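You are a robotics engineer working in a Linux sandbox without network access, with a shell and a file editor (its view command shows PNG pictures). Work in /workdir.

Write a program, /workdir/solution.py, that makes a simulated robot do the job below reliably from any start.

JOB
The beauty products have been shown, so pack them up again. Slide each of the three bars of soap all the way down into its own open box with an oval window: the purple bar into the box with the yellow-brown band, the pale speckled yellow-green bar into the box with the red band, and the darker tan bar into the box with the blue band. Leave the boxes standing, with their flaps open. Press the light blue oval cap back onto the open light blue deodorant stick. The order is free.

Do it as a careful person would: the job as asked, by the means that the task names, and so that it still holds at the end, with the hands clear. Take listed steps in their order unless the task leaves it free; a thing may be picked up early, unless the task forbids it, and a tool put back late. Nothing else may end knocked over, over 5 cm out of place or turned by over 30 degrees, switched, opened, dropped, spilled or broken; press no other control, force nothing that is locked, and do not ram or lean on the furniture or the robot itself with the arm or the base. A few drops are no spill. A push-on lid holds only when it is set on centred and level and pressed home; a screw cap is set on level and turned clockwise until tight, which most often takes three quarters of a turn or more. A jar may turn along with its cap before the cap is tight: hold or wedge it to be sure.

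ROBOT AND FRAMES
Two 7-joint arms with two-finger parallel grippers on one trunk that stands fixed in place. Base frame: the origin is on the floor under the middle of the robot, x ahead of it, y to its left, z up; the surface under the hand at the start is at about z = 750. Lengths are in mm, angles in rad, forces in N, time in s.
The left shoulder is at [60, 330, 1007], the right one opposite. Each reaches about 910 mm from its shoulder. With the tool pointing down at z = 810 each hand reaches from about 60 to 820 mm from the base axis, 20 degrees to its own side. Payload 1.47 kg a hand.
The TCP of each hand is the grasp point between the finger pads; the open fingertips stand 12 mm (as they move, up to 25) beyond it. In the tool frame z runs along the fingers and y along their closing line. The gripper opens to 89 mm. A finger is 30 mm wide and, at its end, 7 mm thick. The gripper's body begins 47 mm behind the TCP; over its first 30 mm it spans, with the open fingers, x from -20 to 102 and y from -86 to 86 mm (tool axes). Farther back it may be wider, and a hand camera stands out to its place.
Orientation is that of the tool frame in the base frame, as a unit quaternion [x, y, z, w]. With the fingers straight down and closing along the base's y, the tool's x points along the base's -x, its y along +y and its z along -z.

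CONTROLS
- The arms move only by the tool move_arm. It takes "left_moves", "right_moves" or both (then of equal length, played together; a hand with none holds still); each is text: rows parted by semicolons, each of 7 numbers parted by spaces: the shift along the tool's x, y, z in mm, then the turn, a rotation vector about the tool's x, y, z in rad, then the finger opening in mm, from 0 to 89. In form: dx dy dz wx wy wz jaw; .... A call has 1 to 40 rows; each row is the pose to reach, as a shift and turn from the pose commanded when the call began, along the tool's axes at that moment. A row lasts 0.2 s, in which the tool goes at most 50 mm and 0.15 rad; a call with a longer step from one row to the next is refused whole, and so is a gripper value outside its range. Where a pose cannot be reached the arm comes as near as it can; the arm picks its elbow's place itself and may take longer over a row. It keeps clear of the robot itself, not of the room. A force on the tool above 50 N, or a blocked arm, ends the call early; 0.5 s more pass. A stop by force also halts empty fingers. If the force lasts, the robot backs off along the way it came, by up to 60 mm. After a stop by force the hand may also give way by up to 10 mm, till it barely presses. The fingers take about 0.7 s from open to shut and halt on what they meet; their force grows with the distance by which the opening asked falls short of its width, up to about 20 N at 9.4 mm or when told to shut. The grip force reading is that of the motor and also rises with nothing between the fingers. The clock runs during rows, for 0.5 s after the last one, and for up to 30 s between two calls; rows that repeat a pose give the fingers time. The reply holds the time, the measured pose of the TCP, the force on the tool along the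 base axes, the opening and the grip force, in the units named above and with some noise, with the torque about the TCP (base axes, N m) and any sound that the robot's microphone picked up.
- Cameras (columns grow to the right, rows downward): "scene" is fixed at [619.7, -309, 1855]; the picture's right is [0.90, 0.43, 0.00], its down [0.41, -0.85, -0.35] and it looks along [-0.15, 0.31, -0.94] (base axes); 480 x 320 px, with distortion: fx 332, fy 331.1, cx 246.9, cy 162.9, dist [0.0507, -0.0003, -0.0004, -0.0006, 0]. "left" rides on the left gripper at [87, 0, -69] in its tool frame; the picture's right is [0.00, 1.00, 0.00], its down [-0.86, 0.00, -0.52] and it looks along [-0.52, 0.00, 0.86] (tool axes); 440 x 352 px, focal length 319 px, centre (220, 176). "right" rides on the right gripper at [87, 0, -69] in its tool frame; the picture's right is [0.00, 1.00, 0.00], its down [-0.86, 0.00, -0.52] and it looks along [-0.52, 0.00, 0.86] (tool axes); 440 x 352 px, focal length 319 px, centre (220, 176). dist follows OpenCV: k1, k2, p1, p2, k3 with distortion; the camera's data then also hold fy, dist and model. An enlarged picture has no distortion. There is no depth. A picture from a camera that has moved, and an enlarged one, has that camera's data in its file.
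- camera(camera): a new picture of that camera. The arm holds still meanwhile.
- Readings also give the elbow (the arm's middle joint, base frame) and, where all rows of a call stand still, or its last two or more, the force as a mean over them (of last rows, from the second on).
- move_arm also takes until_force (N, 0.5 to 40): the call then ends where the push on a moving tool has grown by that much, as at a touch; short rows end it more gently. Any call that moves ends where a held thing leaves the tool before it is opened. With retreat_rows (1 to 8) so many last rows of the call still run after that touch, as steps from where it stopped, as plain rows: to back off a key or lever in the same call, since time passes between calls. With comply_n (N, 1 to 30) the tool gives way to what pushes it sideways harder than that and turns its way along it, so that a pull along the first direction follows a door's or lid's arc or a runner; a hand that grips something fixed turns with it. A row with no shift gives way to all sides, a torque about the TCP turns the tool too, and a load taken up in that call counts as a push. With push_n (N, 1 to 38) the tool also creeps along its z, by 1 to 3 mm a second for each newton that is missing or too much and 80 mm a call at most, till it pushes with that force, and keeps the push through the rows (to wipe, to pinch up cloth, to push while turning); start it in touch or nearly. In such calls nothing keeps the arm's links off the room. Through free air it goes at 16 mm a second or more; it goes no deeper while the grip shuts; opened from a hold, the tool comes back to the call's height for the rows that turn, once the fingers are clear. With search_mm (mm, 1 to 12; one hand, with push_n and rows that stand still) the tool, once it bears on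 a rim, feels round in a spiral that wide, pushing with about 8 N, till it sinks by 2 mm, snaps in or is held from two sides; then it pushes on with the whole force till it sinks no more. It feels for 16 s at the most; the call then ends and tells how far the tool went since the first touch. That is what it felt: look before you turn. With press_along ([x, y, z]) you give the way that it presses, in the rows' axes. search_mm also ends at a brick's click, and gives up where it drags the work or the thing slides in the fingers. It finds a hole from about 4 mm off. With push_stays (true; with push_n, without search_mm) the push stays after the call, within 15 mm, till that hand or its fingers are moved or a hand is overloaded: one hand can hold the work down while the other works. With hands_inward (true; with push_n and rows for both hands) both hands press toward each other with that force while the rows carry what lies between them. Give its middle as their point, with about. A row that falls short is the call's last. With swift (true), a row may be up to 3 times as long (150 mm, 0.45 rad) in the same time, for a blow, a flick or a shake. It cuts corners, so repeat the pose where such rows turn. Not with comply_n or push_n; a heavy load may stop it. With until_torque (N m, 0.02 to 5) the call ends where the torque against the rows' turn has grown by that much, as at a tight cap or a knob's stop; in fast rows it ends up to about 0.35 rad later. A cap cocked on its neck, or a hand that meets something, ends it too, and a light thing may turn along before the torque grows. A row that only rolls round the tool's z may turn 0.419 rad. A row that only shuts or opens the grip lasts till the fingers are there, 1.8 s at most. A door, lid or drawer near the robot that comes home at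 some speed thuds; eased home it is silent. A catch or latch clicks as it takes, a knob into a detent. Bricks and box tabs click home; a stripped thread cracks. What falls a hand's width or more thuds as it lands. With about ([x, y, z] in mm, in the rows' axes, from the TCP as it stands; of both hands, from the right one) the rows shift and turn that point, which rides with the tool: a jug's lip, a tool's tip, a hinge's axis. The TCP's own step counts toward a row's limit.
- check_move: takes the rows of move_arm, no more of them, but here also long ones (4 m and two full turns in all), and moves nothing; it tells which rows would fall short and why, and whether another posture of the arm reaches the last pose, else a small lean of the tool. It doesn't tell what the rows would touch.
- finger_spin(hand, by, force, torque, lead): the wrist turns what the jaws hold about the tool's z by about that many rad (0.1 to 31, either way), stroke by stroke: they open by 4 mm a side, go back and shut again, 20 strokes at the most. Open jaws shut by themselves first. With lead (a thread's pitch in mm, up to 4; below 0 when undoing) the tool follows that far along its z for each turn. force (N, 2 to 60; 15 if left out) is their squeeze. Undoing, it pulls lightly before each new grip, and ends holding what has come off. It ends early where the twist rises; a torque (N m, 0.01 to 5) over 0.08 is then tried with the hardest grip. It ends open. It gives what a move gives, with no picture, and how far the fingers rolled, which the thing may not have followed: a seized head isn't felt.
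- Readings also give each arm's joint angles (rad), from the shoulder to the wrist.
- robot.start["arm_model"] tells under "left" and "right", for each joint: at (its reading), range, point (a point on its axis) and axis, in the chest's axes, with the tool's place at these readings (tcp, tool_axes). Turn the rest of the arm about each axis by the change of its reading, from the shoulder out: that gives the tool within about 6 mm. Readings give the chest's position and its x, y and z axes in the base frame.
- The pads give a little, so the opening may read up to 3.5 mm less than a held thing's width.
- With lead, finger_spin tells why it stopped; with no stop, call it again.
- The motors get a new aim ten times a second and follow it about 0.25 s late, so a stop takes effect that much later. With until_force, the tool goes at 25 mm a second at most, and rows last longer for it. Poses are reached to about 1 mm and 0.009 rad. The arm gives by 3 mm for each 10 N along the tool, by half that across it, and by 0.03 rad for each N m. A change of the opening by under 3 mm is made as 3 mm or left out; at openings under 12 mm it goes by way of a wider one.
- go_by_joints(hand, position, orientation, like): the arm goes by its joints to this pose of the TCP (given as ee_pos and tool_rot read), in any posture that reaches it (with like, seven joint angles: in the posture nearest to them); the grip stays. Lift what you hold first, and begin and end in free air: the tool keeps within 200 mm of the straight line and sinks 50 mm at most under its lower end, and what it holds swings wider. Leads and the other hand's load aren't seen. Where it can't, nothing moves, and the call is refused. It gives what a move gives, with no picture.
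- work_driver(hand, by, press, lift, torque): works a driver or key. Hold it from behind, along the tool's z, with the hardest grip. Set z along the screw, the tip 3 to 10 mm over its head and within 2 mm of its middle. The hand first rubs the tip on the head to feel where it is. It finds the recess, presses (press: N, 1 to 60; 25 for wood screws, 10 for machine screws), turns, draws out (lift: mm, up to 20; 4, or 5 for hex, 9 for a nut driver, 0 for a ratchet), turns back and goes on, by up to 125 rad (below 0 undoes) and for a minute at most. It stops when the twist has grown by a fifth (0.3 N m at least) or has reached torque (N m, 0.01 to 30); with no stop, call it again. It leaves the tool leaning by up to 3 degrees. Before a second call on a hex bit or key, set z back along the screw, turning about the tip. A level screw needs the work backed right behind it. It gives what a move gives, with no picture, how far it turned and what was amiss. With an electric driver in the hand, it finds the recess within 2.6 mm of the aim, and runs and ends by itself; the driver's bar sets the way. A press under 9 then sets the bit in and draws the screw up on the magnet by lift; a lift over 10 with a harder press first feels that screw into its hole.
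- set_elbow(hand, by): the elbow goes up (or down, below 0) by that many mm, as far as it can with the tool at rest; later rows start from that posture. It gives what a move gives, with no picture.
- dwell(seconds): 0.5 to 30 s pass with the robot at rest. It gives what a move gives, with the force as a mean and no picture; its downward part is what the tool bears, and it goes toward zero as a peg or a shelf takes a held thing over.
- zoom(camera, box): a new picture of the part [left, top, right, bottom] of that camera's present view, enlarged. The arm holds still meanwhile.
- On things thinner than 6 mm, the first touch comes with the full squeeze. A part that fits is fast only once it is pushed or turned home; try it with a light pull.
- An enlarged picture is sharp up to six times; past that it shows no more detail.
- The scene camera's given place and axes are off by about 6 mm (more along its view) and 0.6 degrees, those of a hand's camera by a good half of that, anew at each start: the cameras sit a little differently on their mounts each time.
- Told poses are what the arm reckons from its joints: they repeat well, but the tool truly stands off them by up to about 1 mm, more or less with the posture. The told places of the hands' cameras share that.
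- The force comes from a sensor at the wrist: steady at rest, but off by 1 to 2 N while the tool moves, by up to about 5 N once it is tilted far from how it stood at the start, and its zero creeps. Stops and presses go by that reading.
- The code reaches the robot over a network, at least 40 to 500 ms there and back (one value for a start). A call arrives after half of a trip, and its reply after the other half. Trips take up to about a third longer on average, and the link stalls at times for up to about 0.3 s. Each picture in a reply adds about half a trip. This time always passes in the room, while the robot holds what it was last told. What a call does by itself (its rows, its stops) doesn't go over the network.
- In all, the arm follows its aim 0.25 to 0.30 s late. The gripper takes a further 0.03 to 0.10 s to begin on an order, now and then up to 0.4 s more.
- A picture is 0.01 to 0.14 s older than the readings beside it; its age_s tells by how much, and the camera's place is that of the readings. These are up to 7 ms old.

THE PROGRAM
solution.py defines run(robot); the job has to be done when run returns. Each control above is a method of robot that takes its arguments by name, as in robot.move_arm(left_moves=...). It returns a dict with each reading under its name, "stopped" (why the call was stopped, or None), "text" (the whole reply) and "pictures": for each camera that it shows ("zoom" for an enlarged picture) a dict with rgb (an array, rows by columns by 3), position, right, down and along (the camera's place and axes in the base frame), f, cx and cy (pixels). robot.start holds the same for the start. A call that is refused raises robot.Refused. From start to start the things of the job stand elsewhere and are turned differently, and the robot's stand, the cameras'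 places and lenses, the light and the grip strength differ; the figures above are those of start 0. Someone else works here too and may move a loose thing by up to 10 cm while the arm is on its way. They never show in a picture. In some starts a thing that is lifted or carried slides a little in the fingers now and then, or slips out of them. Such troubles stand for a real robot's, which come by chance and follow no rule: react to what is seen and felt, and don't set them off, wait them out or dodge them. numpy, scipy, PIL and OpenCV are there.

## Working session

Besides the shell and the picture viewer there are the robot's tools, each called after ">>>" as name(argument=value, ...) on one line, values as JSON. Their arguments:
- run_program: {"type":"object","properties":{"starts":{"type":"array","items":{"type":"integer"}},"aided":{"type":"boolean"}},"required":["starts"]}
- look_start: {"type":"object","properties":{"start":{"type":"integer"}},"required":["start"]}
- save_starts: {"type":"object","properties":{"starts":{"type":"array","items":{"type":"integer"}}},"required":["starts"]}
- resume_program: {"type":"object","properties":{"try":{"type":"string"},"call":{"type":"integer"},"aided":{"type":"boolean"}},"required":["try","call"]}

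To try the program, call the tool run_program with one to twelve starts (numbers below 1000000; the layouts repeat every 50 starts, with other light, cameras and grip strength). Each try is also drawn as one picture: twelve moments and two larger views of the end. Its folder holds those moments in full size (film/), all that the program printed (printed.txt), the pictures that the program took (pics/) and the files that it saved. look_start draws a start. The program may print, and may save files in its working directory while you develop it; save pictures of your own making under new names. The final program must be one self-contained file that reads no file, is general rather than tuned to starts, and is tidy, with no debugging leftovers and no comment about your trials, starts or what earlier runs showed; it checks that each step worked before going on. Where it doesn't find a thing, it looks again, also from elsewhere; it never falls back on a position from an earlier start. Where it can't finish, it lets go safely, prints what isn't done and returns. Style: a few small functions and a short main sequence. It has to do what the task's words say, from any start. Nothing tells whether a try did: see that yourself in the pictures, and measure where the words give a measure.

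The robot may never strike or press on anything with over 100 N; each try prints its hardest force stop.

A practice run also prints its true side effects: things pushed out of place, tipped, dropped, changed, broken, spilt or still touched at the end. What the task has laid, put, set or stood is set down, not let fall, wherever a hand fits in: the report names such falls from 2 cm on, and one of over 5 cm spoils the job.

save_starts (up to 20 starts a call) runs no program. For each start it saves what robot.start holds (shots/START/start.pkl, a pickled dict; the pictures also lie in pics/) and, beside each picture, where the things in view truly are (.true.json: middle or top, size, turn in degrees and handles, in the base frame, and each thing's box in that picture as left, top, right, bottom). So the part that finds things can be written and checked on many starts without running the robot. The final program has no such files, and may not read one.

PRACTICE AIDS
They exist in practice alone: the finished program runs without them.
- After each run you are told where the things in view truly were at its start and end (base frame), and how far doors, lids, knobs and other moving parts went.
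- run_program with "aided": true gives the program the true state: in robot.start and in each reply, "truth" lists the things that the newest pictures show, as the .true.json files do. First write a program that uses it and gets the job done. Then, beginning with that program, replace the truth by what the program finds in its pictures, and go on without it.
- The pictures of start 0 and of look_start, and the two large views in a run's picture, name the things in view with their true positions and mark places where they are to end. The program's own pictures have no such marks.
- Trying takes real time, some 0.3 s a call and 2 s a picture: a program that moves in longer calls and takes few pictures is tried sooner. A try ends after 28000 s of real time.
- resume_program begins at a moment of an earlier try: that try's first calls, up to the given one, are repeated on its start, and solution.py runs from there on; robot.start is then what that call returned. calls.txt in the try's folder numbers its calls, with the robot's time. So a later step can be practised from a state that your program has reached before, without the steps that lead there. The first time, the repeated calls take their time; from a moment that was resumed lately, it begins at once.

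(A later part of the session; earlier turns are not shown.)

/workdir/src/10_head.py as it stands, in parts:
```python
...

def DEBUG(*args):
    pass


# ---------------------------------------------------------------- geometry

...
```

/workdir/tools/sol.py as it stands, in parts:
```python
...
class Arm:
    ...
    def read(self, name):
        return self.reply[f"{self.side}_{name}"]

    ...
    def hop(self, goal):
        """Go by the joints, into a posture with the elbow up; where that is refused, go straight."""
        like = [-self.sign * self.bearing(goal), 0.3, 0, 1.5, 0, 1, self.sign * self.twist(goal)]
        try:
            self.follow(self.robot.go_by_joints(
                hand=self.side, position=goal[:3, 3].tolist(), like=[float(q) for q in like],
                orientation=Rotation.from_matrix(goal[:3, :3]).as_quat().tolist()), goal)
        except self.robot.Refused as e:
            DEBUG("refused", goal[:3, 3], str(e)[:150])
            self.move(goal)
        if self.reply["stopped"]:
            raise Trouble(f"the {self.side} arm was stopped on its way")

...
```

```bash
cd /workdir && cat src/60_plan.py src/70_act.py
```

```text
# ---------------------------------------------------------------- choosing hand and grip

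@dataclass(eq=False)
class Grip:
    shape: Shape
    tool: np.ndarray   # in the thing's frame
    width: float
    cost: float = 0.0

    @property
    def opening(self):
        return min(self.width + 22, OPEN)


Step = namedtuple("Step", "cost arm grip pose way")   # taking or leaving a thing at a pose; way gives the tool's path
Plan = namedtuple("Plan", "cost item take leave target")   # without a target the item is left on the table
LEANS = np.radians([0, 15, 30, 45, 55, 62])
RELAY = 2.0   # the cost of setting a thing down on the way, to take it anew


def tip_at(point, heading, lean, jaw):
    """The tool pose that has the lowest corner of the fingers at that point."""
    return tool_pose(point, heading, lean) @ frame((15 * np.clip(lean / 0.2, -1, 1), 0, -fingertip(jaw)))


@cache
def grips(shape):
    """Ways to take a thing by its top. A toppled one is taken so that the fingers stay clear of its foot to be."""
    found, length, height = [], shape.size[0], shape.size[2]
    for quarter, lean in product(range(4), np.radians([-45, -32, 0, 45, 55]) if shape.righted else LEANS):
        heading, ends = quarter * np.pi / 2, quarter % 2
        width = shape.size[1 - ends]
        if shape.righted:
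            spots = [(-12 * np.sign(lean), min(24, height - 5), 0)]
        else:
            spots = [(0, min(24, height - 11), 0)] + [(0, 14, 0.8)] * int(lean > 0.7) + [(15 - length / 2, 18, 1)] * (1 - ends)
        for shift, depth, cost in spots:
            tool = tip_at(UP * (height - depth) + level(heading) * shift, heading, lean, width)
            found.append(Grip(shape, tool, width, cost + 0.7 * lean ** 2 + 0.6 * ends))
    return found


def way_in(grip, pose, back):
    """The tool poses that lead down to a grip on the table; under an overhang they come in from so far back."""
    tool = pose @ grip.tool
    outside = frame(level(heading_of(tool)) * back + UP * 3) @ tool
    return [raised(outside, 40), outside, tool]


def way_home(grip, pose, corner, depth):
    """The tool poses that bring an item home: it dips a corner or an end, moves that to the wall, and levels out."""
    shape = grip.shape
    mouth = raised(pose, MOUTH[shape.kind] - SEAT[shape.kind])
    to_wall, dip = (corner, (0.14, 0.3, 0)) if shape.kind == "soap" else (-corner, 0.22)
    poses = [turned(mouth @ frame(to_wall * shift + UP * rise), np.cross(UP, corner * dip) * tipped, corner * shape.size / 2) @ grip.tool
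             for shift, rise, tipped in [(-4.5, 7, 1), (-4.5, -5, 1), (2.3, -5.3, 1), (2.5, -6.3, 0), (0, -12, 0)]]
    if shape.kind == "cap":
        return poses + [raised(pose, 4) @ grip.tool]
    lowest = apply(poses[-1], np.vstack(fingers(grip.width)))[:, 2].min()
    return poses + [raised(poses[-1], max(mouth[2, 3] + 4 - lowest, 12 - depth))]


def effort(arm, points, way, obstacles):
    """The cost of taking these points of the tool down along these poses: strain, and nearness to anything."""
    if arm.strain(np.array(way)).max() == np.inf:
        return np.inf
    cost = arm.strain(np.array([arm.above(way[0], points), *way])).max()
    swept = np.vstack([apply(pose, points) for pose in [*way[:2], *way[2:][-2:], raised(way[0], 30), raised(way[0], 60)]])
    roof = arm.scene.roof(swept)
    gaps = obstacles.query(swept[swept[:, 2] < CLEAR + 5], distance_upper_bound=15)[0]
    cost += (15 - gaps.min(initial=15)) ** 2 / 25 + 0.02 * (gaps < 5).sum() + ((roof - swept[:, 2]) * (roof > CLEAR)).max() / 40
    return cost if swept[:, 2].min() > TABLE - 1 else np.inf


def cheapest(steps):
    return min(steps, key=lambda step: step.cost)


def rate(arm, grip, pose, way, obstacles):
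    points = np.vstack([hand(grip.opening), apply(np.linalg.inv(grip.tool), grip.shape.points)])
    cost = effort(arm, points, way(grip, pose), obstacles) + grip.cost / 2 + arm.scene.mishaps[arm, grip] / 2
    return Step(cost, arm, grip, pose, way)


def choose(arm, grip, obstacles, poses, ways, spare_ways):
    """The cheapest step for these poses and ways; where it is awkward, the spare ways are tried too."""
    step = cheapest(rate(arm, grip, pose, way, obstacles) for pose, way in product(poses, ways))
    if not 1 < step.cost < np.inf:
        return step
    spare = cheapest(rate(arm, grip, pose, way, obstacles) for pose, way in product(poses, spare_ways))
    return cheapest([step, spare._replace(cost=spare.cost + 0.35)])


def on_table(arm, grip, pose, obstacles):
    """The best way to take or leave a thing that stands at that pose."""
    straight, *sideways = (partial(way_in, back=back) for back in (0, -35, 35))
    return choose(arm, grip, obstacles, [pose], [straight], sideways)


def at_target(arm, grip, target, obstacles):
    """The best way round, corner to dip and depth to go to, for bringing an item home."""
    seats = [target.pose @ frame(UP * SEAT[grip.shape.kind], UP * turn) for turn in (0, np.pi)]
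    corners = block((-1, 1), (-1, 1) if grip.shape.kind == "soap" else [0], [0])
    deep, shallow = ([partial(way_home, corner=corner, depth=depth) for corner in corners] for depth in (40, 20))
    return choose(arm, grip, obstacles, seats, deep, shallow)


def free_spots(scene, obstacles, count=8):
    """Poses at open places on the cloth among the things, for setting one down."""
    spots = GRID[::12, ::12].reshape(-1, 3)
    spots = spots[scene.amid(spots)]
    room = np.minimum(obstacles.query(spots + UP * 10)[0], obstacles.query(spots + UP * 60)[0])
    merit = np.minimum(room, 90) - 0.1 * np.hypot(spots[:, 0] - 450, spots[:, 1]) - 100 * (room < 55)
    return [frame(spots[i], UP * yaw) for i, yaw in product(np.argsort(-merit)[:count], np.arange(8) * np.pi / 4)]


def stood_up(arm, grip, spots, obstacles):
    """The best way to leave a toppled thing a quarter turn nearer to standing."""
    afters = [Grip(grip.shape.righted, np.linalg.inv(inside) @ grip.tool, grip.width) for inside in grip.shape.insides]
    after = min(afters, key=lambda after: after.tool[2, 2])
    return cheapest(on_table(arm, after, spot, obstacles) for spot in spots[:1 if after.tool[2, 2] > -0.4 else None])


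def plan_job(arms, scene, item, target):
    """The next carry for an item: home, or onto its foot, or first to a place where it can be taken anew."""
    around, beside, lying = scene.obstacles(item), scene.obstacles(item, target), item.shape.righted
    holds, spots = list(product(arms, grips(item.shape))), free_spots(scene, around)
    takes = [on_table(arm, grip, item.pose, around) for arm, grip in holds]
    gives = [stood_up(arm, grip, spots, around) if lying else at_target(arm, grip, target, beside) for arm, grip in holds]
    plans = [Plan(take.cost + give.cost, item, take, give, None if lying else target) for take, give in zip(takes, gives)]
    take, (give, (arm, grip)) = cheapest(takes), min(zip(gives, holds), key=lambda pair: pair[0].cost)
    if take.cost + RELAY + give.cost < cheapest(plans).cost:
        for spot in spots:
            leave = cheapest(on_table(take.arm, take.grip, spot @ frame(turn=UP * turn), around)
                             for turn in ((0,) if lying else (0, np.pi)))
            again = on_table(arm, grip, spot, around)
            plans.append(Plan(take.cost + leave.cost + RELAY / 2 + again.cost + give.cost, item, take, leave, None))
    return cheapest(plans)


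def plan_push(arms, scene, shape, target):
    """The arm and the tool pose for touching, with shut fingers, the top of an item that is home."""
    obstacles, steps = scene.obstacles(target), []
    for arm, quarter, skew, lean in product(arms, range(4), (0, -0.35, 0.35), LEANS):
        heading, narrow = quarter * np.pi / 2, quarter % 2 and shape.kind == "soap"
        shift = 20 * (lean - 0.78) if narrow else -15 * (lean > 0.7 and shape.kind == "soap")
        if lean > 0.7 or not (narrow or skew):
            tool = target.pose @ tip_at(UP * (SEAT[shape.kind] + shape.size[2]) + level(heading) * shift, heading + skew, lean, 0)
            cost = effort(arm, hand(0), [raised(tool, 20), tool], obstacles) + lean ** 2 + narrow + 2 * abs(skew) + apart(arm.pose, tool) / 500
            steps.append(Step(cost + scene.mishaps[arm, target.name], arm, None, np.linalg.inv(target.pose) @ tool, None))
    return cheapest(steps)


# ---------------------------------------------------------------- handling

TOUCH, PRESS = 4.0, 18.0   # N
CARRIES, PUSHES, SEARCHES, ROUNDS = 12, 5, 3, 45   # at most: for each item, and in all


def pick(item, step):
    arm, grip = step.arm, step.grip
    if not arm.sightings and (looks := inspect([arm], item, [])):
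        arm.sightings.append(likeness(item, looks).sightings)
        arm.calibrate()
    arm.set_jaw(grip.opening)
    view = locate(arm, item, item.pose @ grip.tool)
    if item.shape in (CAP, UPTURNED) and hollow(item.pose, view) == (item.shape is CAP):
        item.shape = UPTURNED if item.shape is CAP else CAP
        raise Trouble("the cap stands the other way up")
    if differ(step.pose, item.pose, 12, 0.15):
        raise Trouble(f"the {item.name} has been moved")
    high, outside, tool = step.way(grip, item.pose)
    arm.travel(high)
    if not still_there(arm, item):
        raise Trouble(f"the {item.name} has been moved")
    if not arm.creep(outside, tool, stride=4, until_force=TOUCH + 1):
        arm.move(raised(arm.aim, 3), *([outside] if arm.pose[2, 3] < outside[2, 3] + 3 else []), high, stride=10)
        raise Trouble(f"the fingers met something on their way to the {item.name}")
    arm.set_jaw(0)
    if abs(arm.read("gripper_width") + 1 - grip.width) > 4:
        arm.set_jaw(grip.opening)
        arm.move(outside, high, stride=10)
        raise Trouble(f"the fingers missed the {item.name}")
    error = offset(tool, arm.pose) * (1, 0, 1, 0, 1, 0)
    arm.load = Thing(item.name, item.shape, np.linalg.inv(grip.tool @ frame(error[:3], error[3:])))
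    arm.jaw = grip.width
    del arm.scene.things[item.name]
    learn_load(arm)
    arm.move(outside, high, stride=12)


def present_grip(arm):
    return Grip(arm.load.shape, np.linalg.inv(arm.load.pose), arm.jaw)


def set_down(step):
    """Lower the load at the step's pose until the table bears it."""
    arm, shape = step.arm, step.grip.shape
    arm.travel(step.way(present_grip(arm), step.pose)[0])
    check_load(arm)
    high, outside, tool = step.way(present_grip(arm), step.pose)
    if not arm.creep(high, raised(outside, 3), raised(tool, 6), stride=4, until_force=TOUCH + 1):
        arm.move(high, stride=10)
        arm.scene.clutter = np.vstack([arm.scene.clutter, apply(step.pose, shape.points)])
        raise Trouble(f"there is no room for the {arm.load.name}")
    arm.move(raised(arm.aim, -16), stride=1, until_force=TOUCH)
    arm.scene.add(Thing(arm.load.name, shape, step.pose))
    arm.set_jaw(step.grip.opening)
    arm.move(raised(outside, 3), high, stride=10)


def put_away(arm):
    """Set the load, if there is one, down at the best free place."""
    if arm.load:
        obstacles = arm.scene.obstacles()
        spots = free_spots(arm.scene, obstacles)
        set_down(cheapest(on_table(arm, present_grip(arm), spot, obstacles) for spot in spots))


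def bring_home(step, target):
    """Lower the load into the box or over the stick, as far as the fingers may go, and let go of it."""
    arm, item, scene, limit = step.arm, step.arm.load, step.arm.scene, 2 * step.cost + 6
    for nudge in (0, 0, 1.8, -1.8):
        locate(arm, target, step.way(present_grip(arm), step.pose)[-1])
        step = at_target(arm, present_grip(arm), target, scene.obstacles(target))
        if step.cost > limit:
            break
        arm.travel(step.way(present_grip(arm), step.pose)[0])
        check_load(arm)
        if not still_there(arm, target):
            continue
        way = step.way(present_grip(arm), step.pose @ frame((0, nudge, 0)))
        scene.placed.add(item.name)
        arm.creep(*way, stride=1.4, until_force=TOUCH)
        DEBUG("inside", arm.pose[2, 3] - way[-1][2, 3], arm.reply)
        if (arm.pose @ item.pose)[2, 3] < TABLE + MOUTH[item.shape.kind] - 14:
            if item.shape.kind == "cap":
                arm.move(raised(arm.aim, -18), stride=1, until_force=PRESS)
                DEBUG("press", arm.reply)
                target.shape = CAPPED
            arm.set_jaw(min(arm.jaw + 8, OPEN))
            arm.move(raised(arm.aim, 30), stride=10)
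            return
        print(f"the {item.name} caught on the {target.name}")
        arm.move(raised(arm.aim, 20), stride=5)
        scene.placed.remove(item.name)
        if apply(present_grip(arm).tool, np.vstack(fingers(arm.jaw)))[:, 2].min() > item.shape.size[2] - 14:
            break
    raise Trouble(f"the {item.name} would not go to the {target.name} in this grip")


def feel_top(step, target, force):
    """Push down with shut fingers at the step's pose; tells how far above it they were stopped."""
    arm = step.arm
    locate(arm, target, target.pose @ step.pose)
    tool = target.pose @ step.pose
    arm.travel(arm.above(tool))
    arm.set_jaw(0)
    arm.creep(raised(tool, 15), stride=4, until_force=TOUCH)
    arm.creep(raised(tool, -12), stride=1.2, until_force=force)
    rise = arm.pose[2, 3] - tool[2, 3]
    DEBUG("press", rise, arm.reply)
    arm.move(arm.above(arm.aim), stride=15)
    arm.set_jaw(OPEN)
    return rise


def push_home(arms, scene, name):
    """Push on a placed item, and feel whether its top is where it has to be."""
    target = scene.things[JOBS[name]]
    step = plan_push(arms, scene, THINGS[name][0], target)
    scene.mishaps.update([target.name, (step.arm, target.name)])
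    rise = feel_top(step, target, PRESS if name == "cap" else TOUCH) if step.cost < 9 else 0.0
    if rise > 3:
        raise Trouble(f"the {name} stands {rise:.0f} mm too high")
    scene.placed.remove(name)
    if rise < -6:
        raise Trouble(f"the {name} is not at the {target.name}")
    scene.todo.remove(name)


def carry_out(plan):
    arm = plan.take.arm
    arm.scene.mishaps.update([(arm, plan.take.grip), plan.item.name])
    pick(plan.item, plan.take)
    if plan.target:
        bring_home(plan.leave, plan.target)
    else:
        inside = plan.take.grip.tool @ np.linalg.inv(plan.leave.grip.tool)
        arm.load = Thing(plan.item.name, plan.leave.grip.shape, arm.load.pose @ inside)
        arm.bias = np.linalg.inv(inside) @ arm.bias @ inside
        set_down(plan.leave)
    arm.scene.mishaps.subtract([(arm, plan.take.grip)])


def advance(arms, scene):
    """Take the next step of the job; tells whether there was one to take."""
    for arm in arms:
        put_away(arm)
    pending = [name for name in JOBS if name in scene.todo and JOBS[name] in scene.things]
    for name in pending:
        if name in scene.placed and scene.mishaps[JOBS[name]] < PUSHES:
            push_home(arms, scene, name)
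            return True
    ready = [name for name in pending if name in scene.things and scene.mishaps[name] < CARRIES]
    if scene.missing() <= scene.unfound:
        plans = [plan_job(arms, scene, scene.things[name], scene.things[JOBS[name]]) for name in ready]
        if plans and cheapest(plans).cost < np.inf:
            DEBUG("plan", cheapest(plans), scene)
            carry_out(cheapest(plans))
            return True
        scene.mishaps["search"] += 1
        if not scene.missing() or scene.mishaps["search"] > SEARCHES:
            return False
    survey(arms, scene)
    return True


def withdraw(arms):
    for arm in arms:
        put_away(arm)
        arm.park()


def persist(robot, step, limit):
    """Repeat a step as long as it has more to do or runs into trouble."""
    for _ in range(limit):
        try:
            if not step():
                return
        except (Trouble, robot.Refused) as trouble:
            print(trouble)


def run(robot):
    scene = Scene()
    arms = left, right = Arm(robot, "left", scene), Arm(robot, "right", scene)
    left.other, right.other = right, left
    persist(robot, partial(advance, arms, scene), ROUNDS)
    persist(robot, partial(withdraw, arms), 4)
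    for name in sorted(scene.todo):
        print(f"not done: the {name} is not home at the {JOBS[name]}")
```

```bash
cd /workdir && cat src/35_table.py && cat tools/harness.py && cat tools/summ.py && cat solution.py
```

```text
# ---------------------------------------------------------------- what is known of the table

CLEAR = TABLE + 135   # round the job's things, hand and load travel above this
TALL = TABLE + 310    # and above this elsewhere, where tall things may stand


class Scene:
    def __init__(self):
        self.things = {}                   # by name, those that stand on the table at a known pose
        self.clutter = np.zeros((0, 3))    # points that fill everything else
        self.places = []                   # where things have been found
        self.heights = np.full(GRID.shape[:2], TALL)
        self.todo, self.placed = set(JOBS), set()   # a placed item has been let go at its target, but not felt there yet
        self.sweeps, self.unfound, self.mishaps = 0, set(), Counter()

    def add(self, thing):
        self.things[thing.name] = thing
        self.places.append(thing.pose[:3, 3])
        ground = [place + 130 * level(a) for place in [(60, 150, 0), (60, -150, 0), *self.places] for a in range(44)]
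        sides = ConvexHull(np.array(ground)[:, :2]).equations
        self.heights = np.interp((GRID[..., :2] @ sides[:, :2].T + sides[:, 2]).max(axis=2), (0, 60), (CLEAR, TALL))

    def roof(self, points):
        """How high these points have to be for travelling."""
        cells = np.clip((points - GRID[0, 0])[:, :2] // 4, 0, np.subtract(self.heights.shape, 1)).astype(int)
        return self.heights[cells[:, 0], cells[:, 1]]

    def amid(self, points):
        """Whether these points lie among the places of the things, and so surely over the table."""
        field = Delaunay([place[:2] + 10 * level(a)[:2] for place in self.places for a in (0, 2, 4)])
        return field.find_simplex(points[..., :2]) >= 0

    def missing(self):
        return ({JOBS[item] for item in self.todo} | self.todo - self.placed) - set(self.things)

    def others(self, *things):
        return [thing for thing in self.things.values() if thing.name not in [t.name for t in things if t]]

    def parts(self, *but):
        return [part for thing in self.others(*but) for part in thing.parts]

    def obstacles(self, *but):
        return cKDTree(np.vstack([self.clutter] + [apply(t.pose, t.shape.points) for t in self.others(*but)]))

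    def taken(self, pose):
        return any(apart(pose, thing.pose) < 25 for thing in self.things.values())


"""Dev harness: runs tools/sol.py with a spy and a DEBUG hook that writes dbg.txt and pictures."""
import sys,time,traceback,re; sys.path.insert(0,'/workdir/tools')
import pickle,numpy as np,cv2
import sol
from sol import *
from spy import Spy
from data import draw
from mont import mont
np.set_printoptions(precision=2,suppress=True,linewidth=160)
TN={'purple soap':'lavender soap','speckled soap':'mint soap','tan soap':'oatmeal soap','cap':'deodorant cap','yellow-brown box':'lavender soap box','red box':'mint soap box','blue box':'oatmeal soap box','stick':'deodorant stick'}
def xyz(p): return '(%.1f %.1f %.1f | %.1f tilt %.1f)'%(*p[:3,3],np.degrees(yaw_of(p)),np.degrees(np.arccos(min(1,p[2,2]))))
def describe(p):
    g=p.take.grip; t=g.tool
    return f"{p.item.name[:3]}:{p.take.arm.side[0]}{'_' if g.shape.righted else ''}{'E' if g.width>40 else 'T'}{np.degrees(np.arcsin(t[2,0])):.0f}{'b' if p.take.way.keywords['back'] else ''}{'' if p.target else '>%d,%d'%tuple(p.leave.pose[:2,3])}({p.take.cost:.1f}+{p.leave.cost:.1f})"
def main(robot,entry=None):
    spy=Spy(robot); f=open('dbg.txt','w'); ims=[]; t0=time.process_time()
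    def vs(shape,pose):
        c=apply(pose,UP*shape.size[2]/2); best=None
        for n,t in spy.truth.items():
            if n in TN.values():
                d=np.linalg.norm(c-t['centre'])
                if best is None or d<best[0]: best=(d,n,c-t['centre'],(np.degrees(yaw_of(pose))-t['yaw']+90)%180-90,t['tilt'])
        return '' if best is None else ' vs %s %s dyaw %.1f tilt %d'%(best[1],np.round(best[2],1),best[3],best[4])
    def pic(label,view,items):
        im=draw(view,items); ims.append(im); cv2.putText(im,'%d %s'%(spy.n,label),(5,18),0,0.55,(0,255,255),2); cv2.imwrite('d%03d_%s.jpg'%(spy.n,label.split()[0]),im)
    def D(what,*a):
        def p(*x): print(spy.n,'t%.0f cpu%.0f'%(next(r['clock'] for _,_,r in spy.log[::-1] if 'clock' in r),time.process_time()-t0),what,*x,file=f,flush=True)
        if what=='calibrate': p(*a)
        elif what=='found': p(a[0].name,vs(a[0].shape,a[0].pose))
        elif what=='held':
            arm,view,held,start=a; p('%.2f'%held.support,offset(start,held.pose)*(1,1,1,57,57,57),'belief',vs(arm.load.shape,arm.pose@arm.load.pose)); pic('held',view,[(arm.load.shape,held.pose)])
        elif what in('locate','check','inspect'):
            arm,thing,view,found=a; p(arm.side[0],thing.name,'%.2f'%found.support,'seen %.2f'%outline(thing.shape,found.pose,view)[2],offset(thing.pose,found.pose)*(1,1,1,57,57,57),vs(thing.shape,found.pose)); pic(what,view,[(thing.shape,found.pose)])
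        elif what=='slid': p(vs(a[0].load.shape,a[0].pose@a[0].load.pose))
        elif what=='located': p(vs(a[0].shape,a[0].pose))
        elif what=='error': p(a[0]*(1,1,1,57,57,57))
        elif what in('inside','press'):
            r=a[-1]; p(np.array(a[:-1]),str(r['stopped'])[:22],r.get('heard',''),r['left_contact_force'],r['right_contact_force'])
        elif what=='plan':
            p(describe(a[0])); pickle.dump((a[1].clutter,{n:t.pose for n,t in a[1].things.items()},{n:t.shape.size for n,t in a[1].things.items()}),open('scene%03d.pkl'%spy.n,'wb'))
        elif what=='pic': pic(a[0],a[1],a[2]); p(a[0])
        else: p(*a)
    import os; S=int(re.findall(r'start(\d+)',os.getcwd())[-1]); rng=np.random.default_rng(S); drops=Counter(); hop=Arm.hop
    def dropping(arm,goal):
        hop(arm,goal)
        if arm.load and drops[arm.load.name]<1+(arm.load.name=='cap') and rng.random()<0.5:
            drops[arm.load.name]+=1; D('DROP',arm.load.name,arm.pose[:3,3])
            spy.move_arm(**{arm.side+'_moves':'0 0 0 0 0 0 %d'%min(89,arm.jaw+6)}); arm.follow(spy.move_arm(**{arm.side+'_moves':'0 0 0 0 0 0 0'}),arm.aim)
    if 1000<=S<2000 and spy.truth and robot.start['clock']<1: Arm.hop=dropping
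    sol.DEBUG=D; sol.print=lambda *a:(print(spy.n,*a),D('SAY',*a))
    try: (entry or sol.run)(spy)
    except Exception: print(traceback.format_exc()[-900:])
    finally:
        if spy.truth:
            spy.camera(camera='scene'); out=[]
            for a,b in JOBS.items():
                a,b=spy.truth.get(TN[a]),spy.truth.get(TN[b])
                out.append('?' if not(a and b) else 'ok' if np.hypot(*np.subtract(a['centre'],b['centre'])[:2])<4 and a['centre'][2] in(779,780,781,846,847) and b['tilt']<3 else 'BAD%s'%a['centre'])
            print(*out,end=' ')
        spy.save(); print('cpu %.0f'%(time.process_time()-t0))
"""python tools/summ.py 018 : compact summary of runs"""
import sys,glob,re,numpy as np
num=lambda s:np.array([float(x) for x in s.split()])
for d in sorted(glob.glob('/workdir/runs/%s*'%sys.argv[1])):
    out=[]; tints=[]; held=loc=None; ferr=[]; low=[]
    for l in open(d+'/dbg.txt'):
        w=l.split(); k=w[3] if len(w)>3 else ''; v=re.findall(r'\[([^\]]*)\]',l)
        try:
            if k=='tint': tints.append((w[4],w[-3],w[-1]))
            elif k=='found' and 'vs' in l:
                ferr.append(np.abs(num(v[-1])).max()); n={'purple':'lavender','speckled':'mint','tan':'oatmeal','yellow-brown':'lavender','red':'mint','blue':'oatmeal'}.get(w[4],'deodorant')
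                if 'vs '+n not in l or ferr[-1]>4: out.append('WRONG(%s)'%' '.join(w[4:]))
            elif k=='plan': out.append('\n  %s %s'%(w[0],w[4]))
            elif k=='held':
                if 'vs' in l: held=num(v[-1])
                if float(w[4])<.8: out.append('held%s@%s'%(w[4],w[0]))
            elif k=='slid': out.append('slid@'+w[0]); held=num(v[-1]) if v else held
            elif k=='located' and v: loc=num(v[-1])
            elif k in('locate','check'):
                s=float(w[w.index('seen')-1])
                if s<(.85 if k=='locate' else .6): out.append('%s%.2f@%s'%(k,s,w[0]))
            elif k=='inspect':
                s=float(w[w.index('seen')-1])
                if s<.85: low.append('%.2f@%s'%(s,w[0]))
            elif k=='inside': out.append('e%s in%.0f'%('' if held is None else np.round(held-np.r_[loc[:2],0],1),num(v[0])[0]))
            elif k=='press': out.append('p%s%s'%(np.round(num(v[0]),1) if v[0].strip() else '','snap' if 'snap' in l else ''))
            elif k=='refused': out.append('ref@'+w[0])
            elif k=='DROP': out.append('DROP')
            elif k=='SAY': out.append('!'+w[0])
        except Exception as e: out.append('?'+k)
    T=[]; 
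    for n,t,s in tints:
        if n in('yellow-brown','purple'): T.append(t+'/'+s+' ')
    print(d.split('/')[-1],w[1],'ferr %.1f'%max(ferr or [0]),''.join(T).replace('0.','.'),'low',*low[:8],re.sub(r'\[ ','[',re.sub(' +',' ',' '.join(out))))
import sys; sys.path.insert(0,'/workdir/tools')
import harness
def run(robot): harness.main(robot)
```

```bash
cd /workdir && cat > tools/final.py <<'EOF'
"""Concatenate src/*.py without the development hooks into solution.py (or the given path)."""
import glob,re,sys,ast
s=''.join(open(p).read() for p in sorted(glob.glob('/workdir/src/[0-9]*.py')))
s=s.replace('def DEBUG(*args):\n    pass\n\n\n','')
s=re.sub(r'(?m)^ *DEBUG\(.*\)\n','',s).replace('.Refused as e:','.Refused:')
assert 'DEBUG' not in s
ast.parse(s)
open(sys.argv[1] if len(sys.argv)>1 else '/workdir/solution.py','w').write(s.rstrip()+'\n')
L=s.split('\n'); print(len(L),'lines; longest',max(map(len,L)),'; over 130:',sum(len(l)>130 for l in L))
EOF
python tools/final.py && python -m pyflakes solution.py 2>&1 | head; python -c "import solution"; cp /tmp/sol_h.py tools/sol_h.py; rm -rf __pycache__
```

```text
1207 lines; longest 143 ; over 130: 6
python3.13: No module named pyflakes
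```

>>> run_program(starts=[3000,3001,3003,3004,3005,3006,3007,3009])

```text
start 3000: the program ran to its end; ended at 669 s after 303 calls; force stops 0; side effects: none; picture: runs/031_start3000/film.png
truly, at the start (base frame, mm): lavender soap middle [310.0, -29.0, 778.0], turned -149.0 degrees; lavender soap box top [468.0, -132.0, 752.0], turned -87.0 degrees; mint soap middle [374.0, -346.0, 778.0], turned -69.0 degrees; mint soap box top [772.0, 24.0, 752.0], turned -81.0 degrees; oatmeal soap middle [310.0, 131.0, 778.0], turned 44.0 degrees; oatmeal soap box top [614.0, -137.0, 752.0], turned 85.0 degrees; deodorant stick middle [877.0, 238.0, 802.0], turned 126.0 degrees; lavender soap box flap middle [499.0, -130.0, 823.0], turned to 160.0 degrees (shut 0.0, open 160.0); oatmeal soap box flap middle [583.0, -135.0, 823.0], turned to 160.0 degrees (shut 0.0, open 160.0); lavender soap box middle [468.0, -132.0, 783.0], turned -87.0 degrees; deodorant cap middle [520.0, 240.0, 767.0], turned -90.0 degrees; oatmeal soap box middle [614.0, -137.0, 783.0], turned 85.0 degrees; perfume vial middle [571.0, -207.0, 758.0], turned -93.0 degrees; perfume sample box flap middle [573.0, -261.0, 759.0], turned to 0.0 degrees (shut 0.0, open 160.0); perfume cap middle [615.0, -209.0, 758.0], turned -93.0 degrees; citrus perfume spray head middle [618.0, -209.0, 758.0], slid to -0.0 (shut 0.0, open 2.0)
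truly, at the end (base frame, mm): lavender soap middle [468.0, -132.0, 780.0], turned -87.0 degrees; mint soap middle [767.0, 24.0, 780.0], turned -80.0 degrees; mint soap box top [769.0, 23.0, 752.0], turned -80.0 degrees; oatmeal soap middle [613.0, -138.0, 780.0], turned 84.0 degrees; oatmeal soap box top [614.0, -136.0, 752.0], turned 84.0 degrees; deodorant stick middle [877.0, 238.0, 802.0], turned 126.0 degrees
truly, parts that move: lavender soap box flap turns from 0 (shut) to 160 (open) degrees: 160 at the start, 160 to 160 on the way, 160 at the end; oatmeal soap box flap turns from 0 (shut) to 160 (open) degrees: 160 at the start, 160 to 160 on the way, 160 at the end; perfume sample box flap turns from 0 (shut) to 160 (open) degrees: 0 at the start, 0 to 0 on the way, 0 at the end; citrus perfume spray head slides from 0 (shut) to 2 (open) mm: -0 at the start, -0 to -0 on the way, -0 at the end; yellow cage lid turns from 0 (shut) to 105 (open) degrees: -0 at the start, -0 to -0 on the way, -0 at the end; black cage lid turns from 0 (shut) to 105 (open) degrees: -0 at the start, -0 to -0 on the way, -0 at the end; mint soap box flap turns from 0 (shut) to 160 (open) degrees: 160 at the start, 160 to 160 on the way, 160 at the end; face oil box flap turns from 0 (shut) to 160 (open) degrees: -0 at the start, -0 to -0 on the way, -0 at the end
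the tan soap has slipped out of the fingers

start 3001: the program ran to its end; ended at 926 s after 461 calls; force stops 0; side effects: none; picture: runs/031_start3001/film.png
truly, at the start (base frame, mm): lavender soap middle [449.0, -115.0, 778.0], turned -155.0 degrees; lavender soap box top [619.0, -30.0, 752.0], turned -36.0 degrees; mint soap middle [386.0, -421.0, 778.0], turned -128.0 degrees; mint soap box top [557.0, -122.0, 752.0], turned -2.0 degrees; oatmeal soap middle [441.0, 228.0, 778.0], turned -50.0 degrees; oatmeal soap box top [722.0, -71.0, 752.0], turned -59.0 degrees; deodorant stick middle [843.0, 178.0, 802.0], turned -153.0 degrees; mint soap box flap middle [558.0, -91.0, 823.0], turned to 160.0 degrees (shut 0.0, open 160.0); deodorant cap middle [470.0, 140.0, 767.0], turned -90.0 degrees; body butter jar lid middle [617.0, 210.0, 808.0], turned -76.0 degrees; mint soap box middle [557.0, -122.0, 783.0], turned -2.0 degrees; perfume vial middle [521.0, -307.0, 758.0], turned -93.0 degrees; body butter jar middle [617.0, 210.0, 780.0], turned -76.0 degrees; perfume cap middle [565.0, -309.0, 758.0], turned -93.0 degrees; face sponge box flap middle [685.0, -297.0, 854.0], turned to -0.0 degrees (shut 0.0, open 160.0); perfume sample box flap middle [523.0, -361.0, 759.0], turned to 0.0 degrees (shut 0.0, open 160.0)
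truly, at the end (base frame, mm): lavender soap middle [618.0, -34.0, 780.0], turned 145.0 degrees; lavender soap box top [617.0, -32.0, 752.0], turned -35.0 degrees; mint soap middle [557.0, -124.0, 780.0], turned 178.0 degrees; mint soap box top [555.0, -125.0, 752.0], turned -2.0 degrees; oatmeal soap middle [720.0, -72.0, 780.0], turned 121.0 degrees; deodorant stick middle [843.0, 178.0, 802.0], turned -153.0 degrees; silk hydrangea bunch middle [682.0, -569.0, 876.0], turned -90.0 degrees; black cage lid middle [575.0, -600.0, 844.0], turned to -0.0 degrees (shut 0.0, open 105.0); yellow cage lid middle [545.0, -498.0, 835.0], turned to -0.0 degrees (shut 0.0, open 105.0)
truly, parts that move: mint soap box flap turns from 0 (shut) to 160 (open) degrees: 160 at the start, 160 to 160 on the way, 160 at the end; face sponge box flap turns from 0 (shut) to 160 (open) degrees: -0 at the start, -0 to -0 on the way, -0 at the end; perfume sample box flap turns from 0 (shut) to 160 (open) degrees: 0 at the start, 0 to 0 on the way, 0 at the end; yellow cage lid turns from 0 (shut) to 105 (open) degrees: -0 at the start, -0 to -0 on the way, -0 at the end; lavender soap box flap turns from 0 (shut) to 160 (open) degrees: 160 at the start, 160 to 160 on the way, 160 at the end; black cage lid turns from 0 (shut) to 105 (open) degrees: -0 at the start, -0 to -0 on the way, -0 at the end; face oil box flap turns from 0 (shut) to 160 (open) degrees: -0 at the start, -0 to -0 on the way, -0 at the end; oatmeal soap box flap turns from 0 (shut) to 160 (open) degrees: 160 at the start, 160 to 160 on the way, 160 at the end
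the purple soap has slipped out of the fingers
the purple soap has slipped out of the fingers
the tan soap has slipped out of the fingers
the tan soap has slipped out of the fingers

start 3003: the program ran to its end; ended at 527 s after 250 calls; force stops 0; side effects: none; picture: runs/031_start3003/film.png
truly, at the start (base frame, mm): lavender soap middle [499.0, -138.0, 778.0], turned 134.0 degrees; lavender soap box top [724.0, -76.0, 752.0], turned 100.0 degrees; mint soap middle [431.0, -294.0, 778.0], turned -12.0 degrees; mint soap box top [558.0, -38.0, 752.0], turned 151.0 degrees; oatmeal soap middle [362.0, -25.0, 778.0], turned -170.0 degrees; oatmeal soap box top [584.0, -215.0, 752.0], turned 166.0 degrees; deodorant stick middle [760.0, -174.0, 802.0], turned 164.0 degrees; mint soap box flap middle [543.0, -65.0, 823.0], turned to 160.0 degrees (shut 0.0, open 160.0); deodorant cap middle [570.0, 140.0, 767.0], turned -90.0 degrees; mint soap box middle [558.0, -38.0, 783.0], turned 151.0 degrees; oatmeal soap box flap middle [577.0, -245.0, 823.0], turned to 160.0 degrees (shut 0.0, open 160.0); lavender soap box flap middle [693.0, -81.0, 823.0], turned to 160.0 degrees (shut 0.0, open 160.0); oatmeal soap box middle [584.0, -215.0, 783.0], turned 166.0 degrees; body butter jar lid middle [717.0, 210.0, 808.0], turned -76.0 degrees; body butter jar middle [717.0, 210.0, 780.0], turned -76.0 degrees; perfume vial middle [621.0, -307.0, 758.0], turned -93.0 degrees
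truly, at the end (base frame, mm): lavender soap middle [722.0, -76.0, 780.0], turned -78.0 degrees; lavender soap box top [722.0, -75.0, 752.0], turned 102.0 degrees; mint soap middle [559.0, -38.0, 780.0], turned -30.0 degrees; mint soap box top [558.0, -38.0, 752.0], turned 150.0 degrees; oatmeal soap middle [579.0, -216.0, 780.0], turned 166.0 degrees; deodorant stick middle [761.0, -174.0, 802.0], turned 164.0 degrees
truly, parts that move: mint soap box flap turns from 0 (shut) to 160 (open) degrees: 160 at the start, 160 to 160 on the way, 160 at the end; oatmeal soap box flap turns from 0 (shut) to 160 (open) degrees: 160 at the start, 159.8 to 160 on the way, 159.8 at the end; lavender soap box flap turns from 0 (shut) to 160 (open) degrees: 160 at the start, 159.2 to 160 on the way, 159.2 at the end; face oil box flap turns from 0 (shut) to 160 (open) degrees: -0 at the start, -0 to -0 on the way, -0 at the end; mirror head turns from 0 (shut) to 35 (open) degrees: 0 at the start, 0 to 0 on the way, 0 at the end; face sponge box flap turns from 0 (shut) to 160 (open) degrees: -0 at the start, -0 to -0 on the way, -0 at the end; yellow cage lid turns from 0 (shut) to 105 (open) degrees: -0 at the start, -0 to -0 on the way, -0 at the end; black cage lid turns from 0 (shut) to 105 (open) degrees: -0 at the start, -0 to -0 on the way, -0 at the end

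start 3004: the program ran to its end; ended at 707 s after 304 calls; force stops 0; side effects: none; picture: runs/031_start3004/film.png
truly, at the start (base frame, mm): lavender soap middle [449.0, -109.0, 778.0], turned 44.0 degrees; lavender soap box top [703.0, 56.0, 752.0], turned -122.0 degrees; mint soap middle [267.0, -217.0, 778.0], turned -78.0 degrees; mint soap box top [720.0, -129.0, 752.0], turned -161.0 degrees; oatmeal soap middle [425.0, -5.0, 778.0], turned -134.0 degrees; oatmeal soap box top [779.0, -48.0, 752.0], turned 176.0 degrees; deodorant stick middle [870.0, 244.0, 802.0], turned -150.0 degrees; deodorant cap middle [520.0, 190.0, 767.0], turned -90.0 degrees; body butter jar lid middle [667.0, 260.0, 808.0], turned -76.0 degrees; body butter jar middle [667.0, 260.0, 780.0], turned -76.0 degrees; perfume vial middle [571.0, -257.0, 758.0], turned -93.0 degrees; perfume cap middle [615.0, -259.0, 758.0], turned -93.0 degrees; citrus perfume spray head middle [618.0, -259.0, 758.0], slid to -0.0 (shut 0.0, open 2.0); foundation cap middle [787.0, 239.0, 820.0], turned -82.0 degrees; perfume sample box flap middle [573.0, -311.0, 759.0], turned to 0.0 degrees (shut 0.0, open 160.0); mint soap box flap middle [730.0, -158.0, 823.0], turned to 160.0 degrees (shut 0.0, open 160.0)
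truly, at the end (base frame, mm): lavender soap middle [702.0, 55.0, 780.0], turned 58.0 degrees; mint soap middle [721.0, -128.0, 780.0], turned 19.0 degrees; oatmeal soap middle [778.0, -49.0, 780.0], turned 176.0 degrees; deodorant stick middle [871.0, 243.0, 802.0], turned -149.0 degrees
truly, parts that move: citrus perfume spray head slides from 0 (shut) to 2 (open) mm: -0 at the start, -0 to -0 on the way, -0 at the end; perfume sample box flap turns from 0 (shut) to 160 (open) degrees: 0 at the start, 0 to 0 on the way, 0 at the end; mint soap box flap turns from 0 (shut) to 160 (open) degrees: 160 at the start, 159.6 to 160 on the way, 159.6 at the end; lavender soap box flap turns from 0 (shut) to 160 (open) degrees: 160 at the start, 160 to 160 on the way, 160 at the end; face oil box flap turns from 0 (shut) to 160 (open) degrees: -0 at the start, -0 to -0 on the way, -0 at the end; oatmeal soap box flap turns from 0 (shut) to 160 (open) degrees: 160 at the start, 160 to 160 on the way, 160 at the end; mirror head turns from 0 (shut) to 35 (open) degrees: 0 at the start, 0 to 0 on the way, 0 at the end; face sponge box flap turns from 0 (shut) to 160 (open) degrees: -0 at the start, -0 to -0 on the way, -0 at the end
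the tan soap has slipped out of the fingers

start 3005: the program ran to its end; ended at 555 s after 269 calls; force stops 0; side effects: none; picture: runs/031_start3005/film.png
truly, at the start (base frame, mm): lavender soap middle [292.0, 174.0, 778.0], turned 124.0 degrees; lavender soap box top [448.0, 72.0, 752.0], turned 48.0 degrees; mint soap middle [389.0, -370.0, 778.0], turned 163.0 degrees; mint soap box top [668.0, 122.0, 752.0], turned -44.0 degrees; oatmeal soap middle [401.0, 228.0, 778.0], turned -26.0 degrees; oatmeal soap box top [540.0, -127.0, 752.0], turned 166.0 degrees; deodorant stick middle [909.0, 237.0, 802.0], turned 8.0 degrees; body butter jar lid middle [617.0, 310.0, 808.0], turned -76.0 degrees; body butter jar middle [617.0, 310.0, 780.0], turned -76.0 degrees; foundation cap middle [737.0, 289.0, 820.0], turned -82.0 degrees; primer tube middle [738.0, 331.0, 804.0], turned 101.0 degrees; deodorant cap middle [470.0, 240.0, 767.0], turned -90.0 degrees; mint soap box flap middle [689.0, 144.0, 823.0], turned to 160.0 degrees (shut 0.0, open 160.0); foundation bottle middle [737.0, 289.0, 788.0], turned -82.0 degrees; oil dropper middle [750.0, 209.0, 802.0], turned -76.0 degrees; primer cap middle [737.0, 331.0, 762.0], turned 101.0 degrees
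truly, at the end (base frame, mm): lavender soap middle [444.0, 75.0, 780.0], turned 43.0 degrees; lavender soap box top [446.0, 74.0, 752.0], turned 43.0 degrees; mint soap middle [667.0, 121.0, 780.0], turned -43.0 degrees; oatmeal soap middle [540.0, -124.0, 780.0], turned -14.0 degrees; oatmeal soap box top [539.0, -124.0, 752.0], turned 166.0 degrees; deodorant stick middle [909.0, 236.0, 802.0], turned 8.0 degrees; black cage lid middle [575.0, -500.0, 844.0], turned to -0.0 degrees (shut 0.0, open 105.0); silk hydrangea bunch middle [682.0, -469.0, 876.0], turned -90.0 degrees
truly, parts that move: mint soap box flap turns from 0 (shut) to 160 (open) degrees: 160 at the start, 160 to 160 on the way, 160 at the end; face oil box flap turns from 0 (shut) to 160 (open) degrees: -0 at the start, -0 to -0 on the way, -0 at the end; lavender soap box flap turns from 0 (shut) to 160 (open) degrees: 160 at the start, 160 to 160 on the way, 160 at the end; black cage lid turns from 0 (shut) to 105 (open) degrees: -0 at the start, -0 to -0 on the way, -0 at the end; oatmeal soap box flap turns from 0 (shut) to 160 (open) degrees: 160 at the start, 160 to 160 on the way, 160 at the end; face sponge box flap turns from 0 (shut) to 160 (open) degrees: -0 at the start, -0 to -0 on the way, -0 at the end; yellow cage lid turns from 0 (shut) to 105 (open) degrees: -0 at the start, -0 to -0 on the way, -0 at the end; diffuser gift box flap turns from 0 (shut) to 160 (open) degrees: -0 at the start, -0 to -0 on the way, -0 at the end

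start 3006: the program ran to its end; ended at 735 s after 332 calls; force stops 0; side effects: none; picture: runs/031_start3006/film.png
truly, at the start (base frame, mm): lavender soap middle [334.0, 85.0, 778.0], turned 179.0 degrees; lavender soap box top [678.0, -90.0, 752.0], turned 156.0 degrees; mint soap middle [261.0, -43.0, 778.0], turned 113.0 degrees; mint soap box top [802.0, -113.0, 752.0], turned 140.0 degrees; oatmeal soap middle [328.0, 327.0, 778.0], turned -134.0 degrees; oatmeal soap box top [528.0, -72.0, 752.0], turned 172.0 degrees; deodorant stick middle [722.0, 64.0, 802.0], turned 67.0 degrees; oatmeal soap box flap middle [524.0, -103.0, 823.0], turned to 160.0 degrees (shut 0.0, open 160.0); deodorant cap middle [520.0, 190.0, 767.0], turned -90.0 degrees; oatmeal soap box middle [528.0, -72.0, 783.0], turned 172.0 degrees; lavender soap box flap middle [665.0, -118.0, 823.0], turned to 160.0 degrees (shut 0.0, open 160.0); body butter jar lid middle [667.0, 260.0, 808.0], turned -76.0 degrees; perfume vial middle [571.0, -257.0, 758.0], turned -93.0 degrees; body butter jar middle [667.0, 260.0, 780.0], turned -76.0 degrees; lavender soap box middle [678.0, -90.0, 783.0], turned 156.0 degrees; perfume cap middle [615.0, -259.0, 758.0], turned -93.0 degrees
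truly, at the end (base frame, mm): lavender soap middle [677.0, -99.0, 780.0], turned 160.0 degrees; lavender soap box top [676.0, -97.0, 752.0], turned 160.0 degrees; mint soap middle [804.0, -112.0, 780.0], turned -41.0 degrees; oatmeal soap middle [530.0, -70.0, 780.0], turned -7.0 degrees; oatmeal soap box top [528.0, -70.0, 752.0], turned 173.0 degrees; deodorant stick middle [723.0, 64.0, 802.0], turned 67.0 degrees
truly, parts that move: oatmeal soap box flap turns from 0 (shut) to 160 (open) degrees: 160 at the start, 160 to 160 on the way, 160 at the end; lavender soap box flap turns from 0 (shut) to 160 (open) degrees: 160 at the start, 160 to 160 on the way, 160 at the end; perfume sample box flap turns from 0 (shut) to 160 (open) degrees: 0 at the start, 0 to 0 on the way, 0 at the end; face oil box flap turns from 0 (shut) to 160 (open) degrees: -0 at the start, -0 to -0 on the way, -0 at the end; mint soap box flap turns from 0 (shut) to 160 (open) degrees: 160 at the start, 160 to 160 on the way, 160 at the end; mirror head turns from 0 (shut) to 35 (open) degrees: 0 at the start, 0 to 0 on the way, 0 at the end; face sponge box flap turns from 0 (shut) to 160 (open) degrees: -0 at the start, -0 to -0 on the way, -0 at the end; diffuser gift box flap turns from 0 (shut) to 160 (open) degrees: -0 at the start, -0 to -0 on the way, -0 at the end
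the tan soap has slipped out of the fingers
the speckled soap has slipped out of the fingers

start 3007: the program ran to its end; ended at 701 s after 324 calls; force stops 0; side effects: none; picture: runs/031_start3007/film.png
truly, at the start (base frame, mm): lavender soap middle [271.0, -140.0, 778.0], turned 79.0 degrees; lavender soap box top [729.0, -11.0, 752.0], turned -26.0 degrees; mint soap middle [323.0, -218.0, 778.0], turned -84.0 degrees; oatmeal soap middle [378.0, 200.0, 778.0], turned 21.0 degrees; oatmeal soap box top [609.0, -114.0, 752.0], turned 144.0 degrees; deodorant stick middle [894.0, 189.0, 802.0], turned 21.0 degrees; mint soap box flap middle [526.0, -114.0, 823.0], turned to 160.0 degrees (shut 0.0, open 160.0); oatmeal soap box flap middle [591.0, -139.0, 823.0], turned to 160.0 degrees (shut 0.0, open 160.0); mint soap box middle [499.0, -99.0, 783.0], turned -118.0 degrees; perfume vial middle [571.0, -257.0, 758.0], turned -93.0 degrees; oatmeal soap box middle [609.0, -114.0, 783.0], turned 144.0 degrees; deodorant cap middle [520.0, 190.0, 767.0], turned -90.0 degrees; perfume sample box flap middle [573.0, -311.0, 759.0], turned to 0.0 degrees (shut 0.0, open 160.0); perfume cap middle [615.0, -259.0, 758.0], turned -93.0 degrees; citrus perfume spray head middle [618.0, -259.0, 758.0], slid to -0.0 (shut 0.0, open 2.0); perfume sample box middle [613.0, -313.0, 759.0], turned 87.0 degrees
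truly, at the end (base frame, mm): lavender soap middle [728.0, -11.0, 780.0], turned 153.0 degrees; mint soap middle [496.0, -98.0, 780.0], turned -118.0 degrees; oatmeal soap middle [611.0, -108.0, 780.0], turned -36.0 degrees; deodorant stick middle [894.0, 188.0, 802.0], turned 21.0 degrees
truly, parts that move: mint soap box flap turns from 0 (shut) to 160 (open) degrees: 160 at the start, 160 to 160 on the way, 160 at the end; oatmeal soap box flap turns from 0 (shut) to 160 (open) degrees: 160 at the start, 160 to 160 on the way, 160 at the end; perfume sample box flap turns from 0 (shut) to 160 (open) degrees: 0 at the start, 0 to 0 on the way, 0 at the end; citrus perfume spray head slides from 0 (shut) to 2 (open) mm: -0 at the start, -0 to -0 on the way, -0 at the end; yellow cage lid turns from 0 (shut) to 105 (open) degrees: -0 at the start, -0 to -0 on the way, -0 at the end; black cage lid turns from 0 (shut) to 105 (open) degrees: -0 at the start, -0 to -0 on the way, -0 at the end; lavender soap box flap turns from 0 (shut) to 160 (open) degrees: 160 at the start, 160 to 160 on the way, 160 at the end; face oil box flap turns from 0 (shut) to 160 (open) degrees: -0 at the start, -0 to -0 on the way, -0 at the end
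the purple soap is not where it was

start 3009: the program ran to its end; ended at 690 s after 318 calls; force stops 0; side effects: none; picture: runs/031_start3009/film.png
truly, at the start (base frame, mm): lavender soap middle [337.0, -95.0, 778.0], turned -75.0 degrees; lavender soap box top [650.0, -166.0, 752.0], turned -55.0 degrees; mint soap middle [448.0, -414.0, 778.0], turned 88.0 degrees; mint soap box top [457.0, -240.0, 752.0], turned 10.0 degrees; oatmeal soap middle [445.0, 167.0, 778.0], turned 83.0 degrees; oatmeal soap box top [707.0, -23.0, 752.0], turned -39.0 degrees; deodorant stick middle [643.0, 144.0, 802.0], turned -9.0 degrees; mint soap box flap middle [451.0, -210.0, 823.0], turned to 160.0 degrees (shut 0.0, open 160.0); deodorant cap middle [520.0, 190.0, 767.0], turned -90.0 degrees; mint soap box middle [457.0, -240.0, 783.0], turned 10.0 degrees; body butter jar lid middle [667.0, 260.0, 808.0], turned -76.0 degrees; body butter jar middle [667.0, 260.0, 780.0], turned -76.0 degrees; perfume vial middle [571.0, -257.0, 758.0], turned -93.0 degrees; oatmeal soap box flap middle [727.0, 1.0, 823.0], turned to 160.0 degrees (shut 0.0, open 160.0); perfume sample box flap middle [573.0, -311.0, 759.0], turned to 0.0 degrees (shut 0.0, open 160.0); yellow cage hook middle [556.0, -444.0, 813.0], turned to -0.0 degrees (shut 0.0, open 80.0)
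truly, at the end (base frame, mm): lavender soap middle [647.0, -167.0, 780.0], turned 126.0 degrees; lavender soap box top [647.0, -166.0, 752.0], turned -55.0 degrees; mint soap middle [458.0, -243.0, 780.0], turned -169.0 degrees; mint soap box top [459.0, -242.0, 752.0], turned 11.0 degrees; oatmeal soap middle [710.0, -24.0, 780.0], turned 140.0 degrees; oatmeal soap box top [710.0, -23.0, 752.0], turned -40.0 degrees; deodorant stick middle [643.0, 144.0, 802.0], turned -9.0 degrees
truly, parts that move: mint soap box flap turns from 0 (shut) to 160 (open) degrees: 160 at the start, 160 to 160 on the way, 160 at the end; oatmeal soap box flap turns from 0 (shut) to 160 (open) degrees: 160 at the start, 160 to 160 on the way, 160 at the end; perfume sample box flap turns from 0 (shut) to 160 (open) degrees: 0 at the start, 0 to 0 on the way, 0 at the end; yellow cage hook turns from 0 (shut) to 80 (open) degrees: -0 at the start, -0 to -0 on the way, -0 at the end; yellow cage lid turns from 0 (shut) to 105 (open) degrees: -0 at the start, -0 to -0 on the way, -0 at the end; lavender soap box flap turns from 0 (shut) to 160 (open) degrees: 160 at the start, 160 to 160 on the way, 160 at the end; face oil box flap turns from 0 (shut) to 160 (open) degrees: -0 at the start, -0 to -0 on the way, -0 at the end; mirror head turns from 0 (shut) to 35 (open) degrees: 0 at the start, 0 to 0 on the way, 0 at the end
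the cap has slipped out of the fingers
the cap has slipped out of the fingers
```

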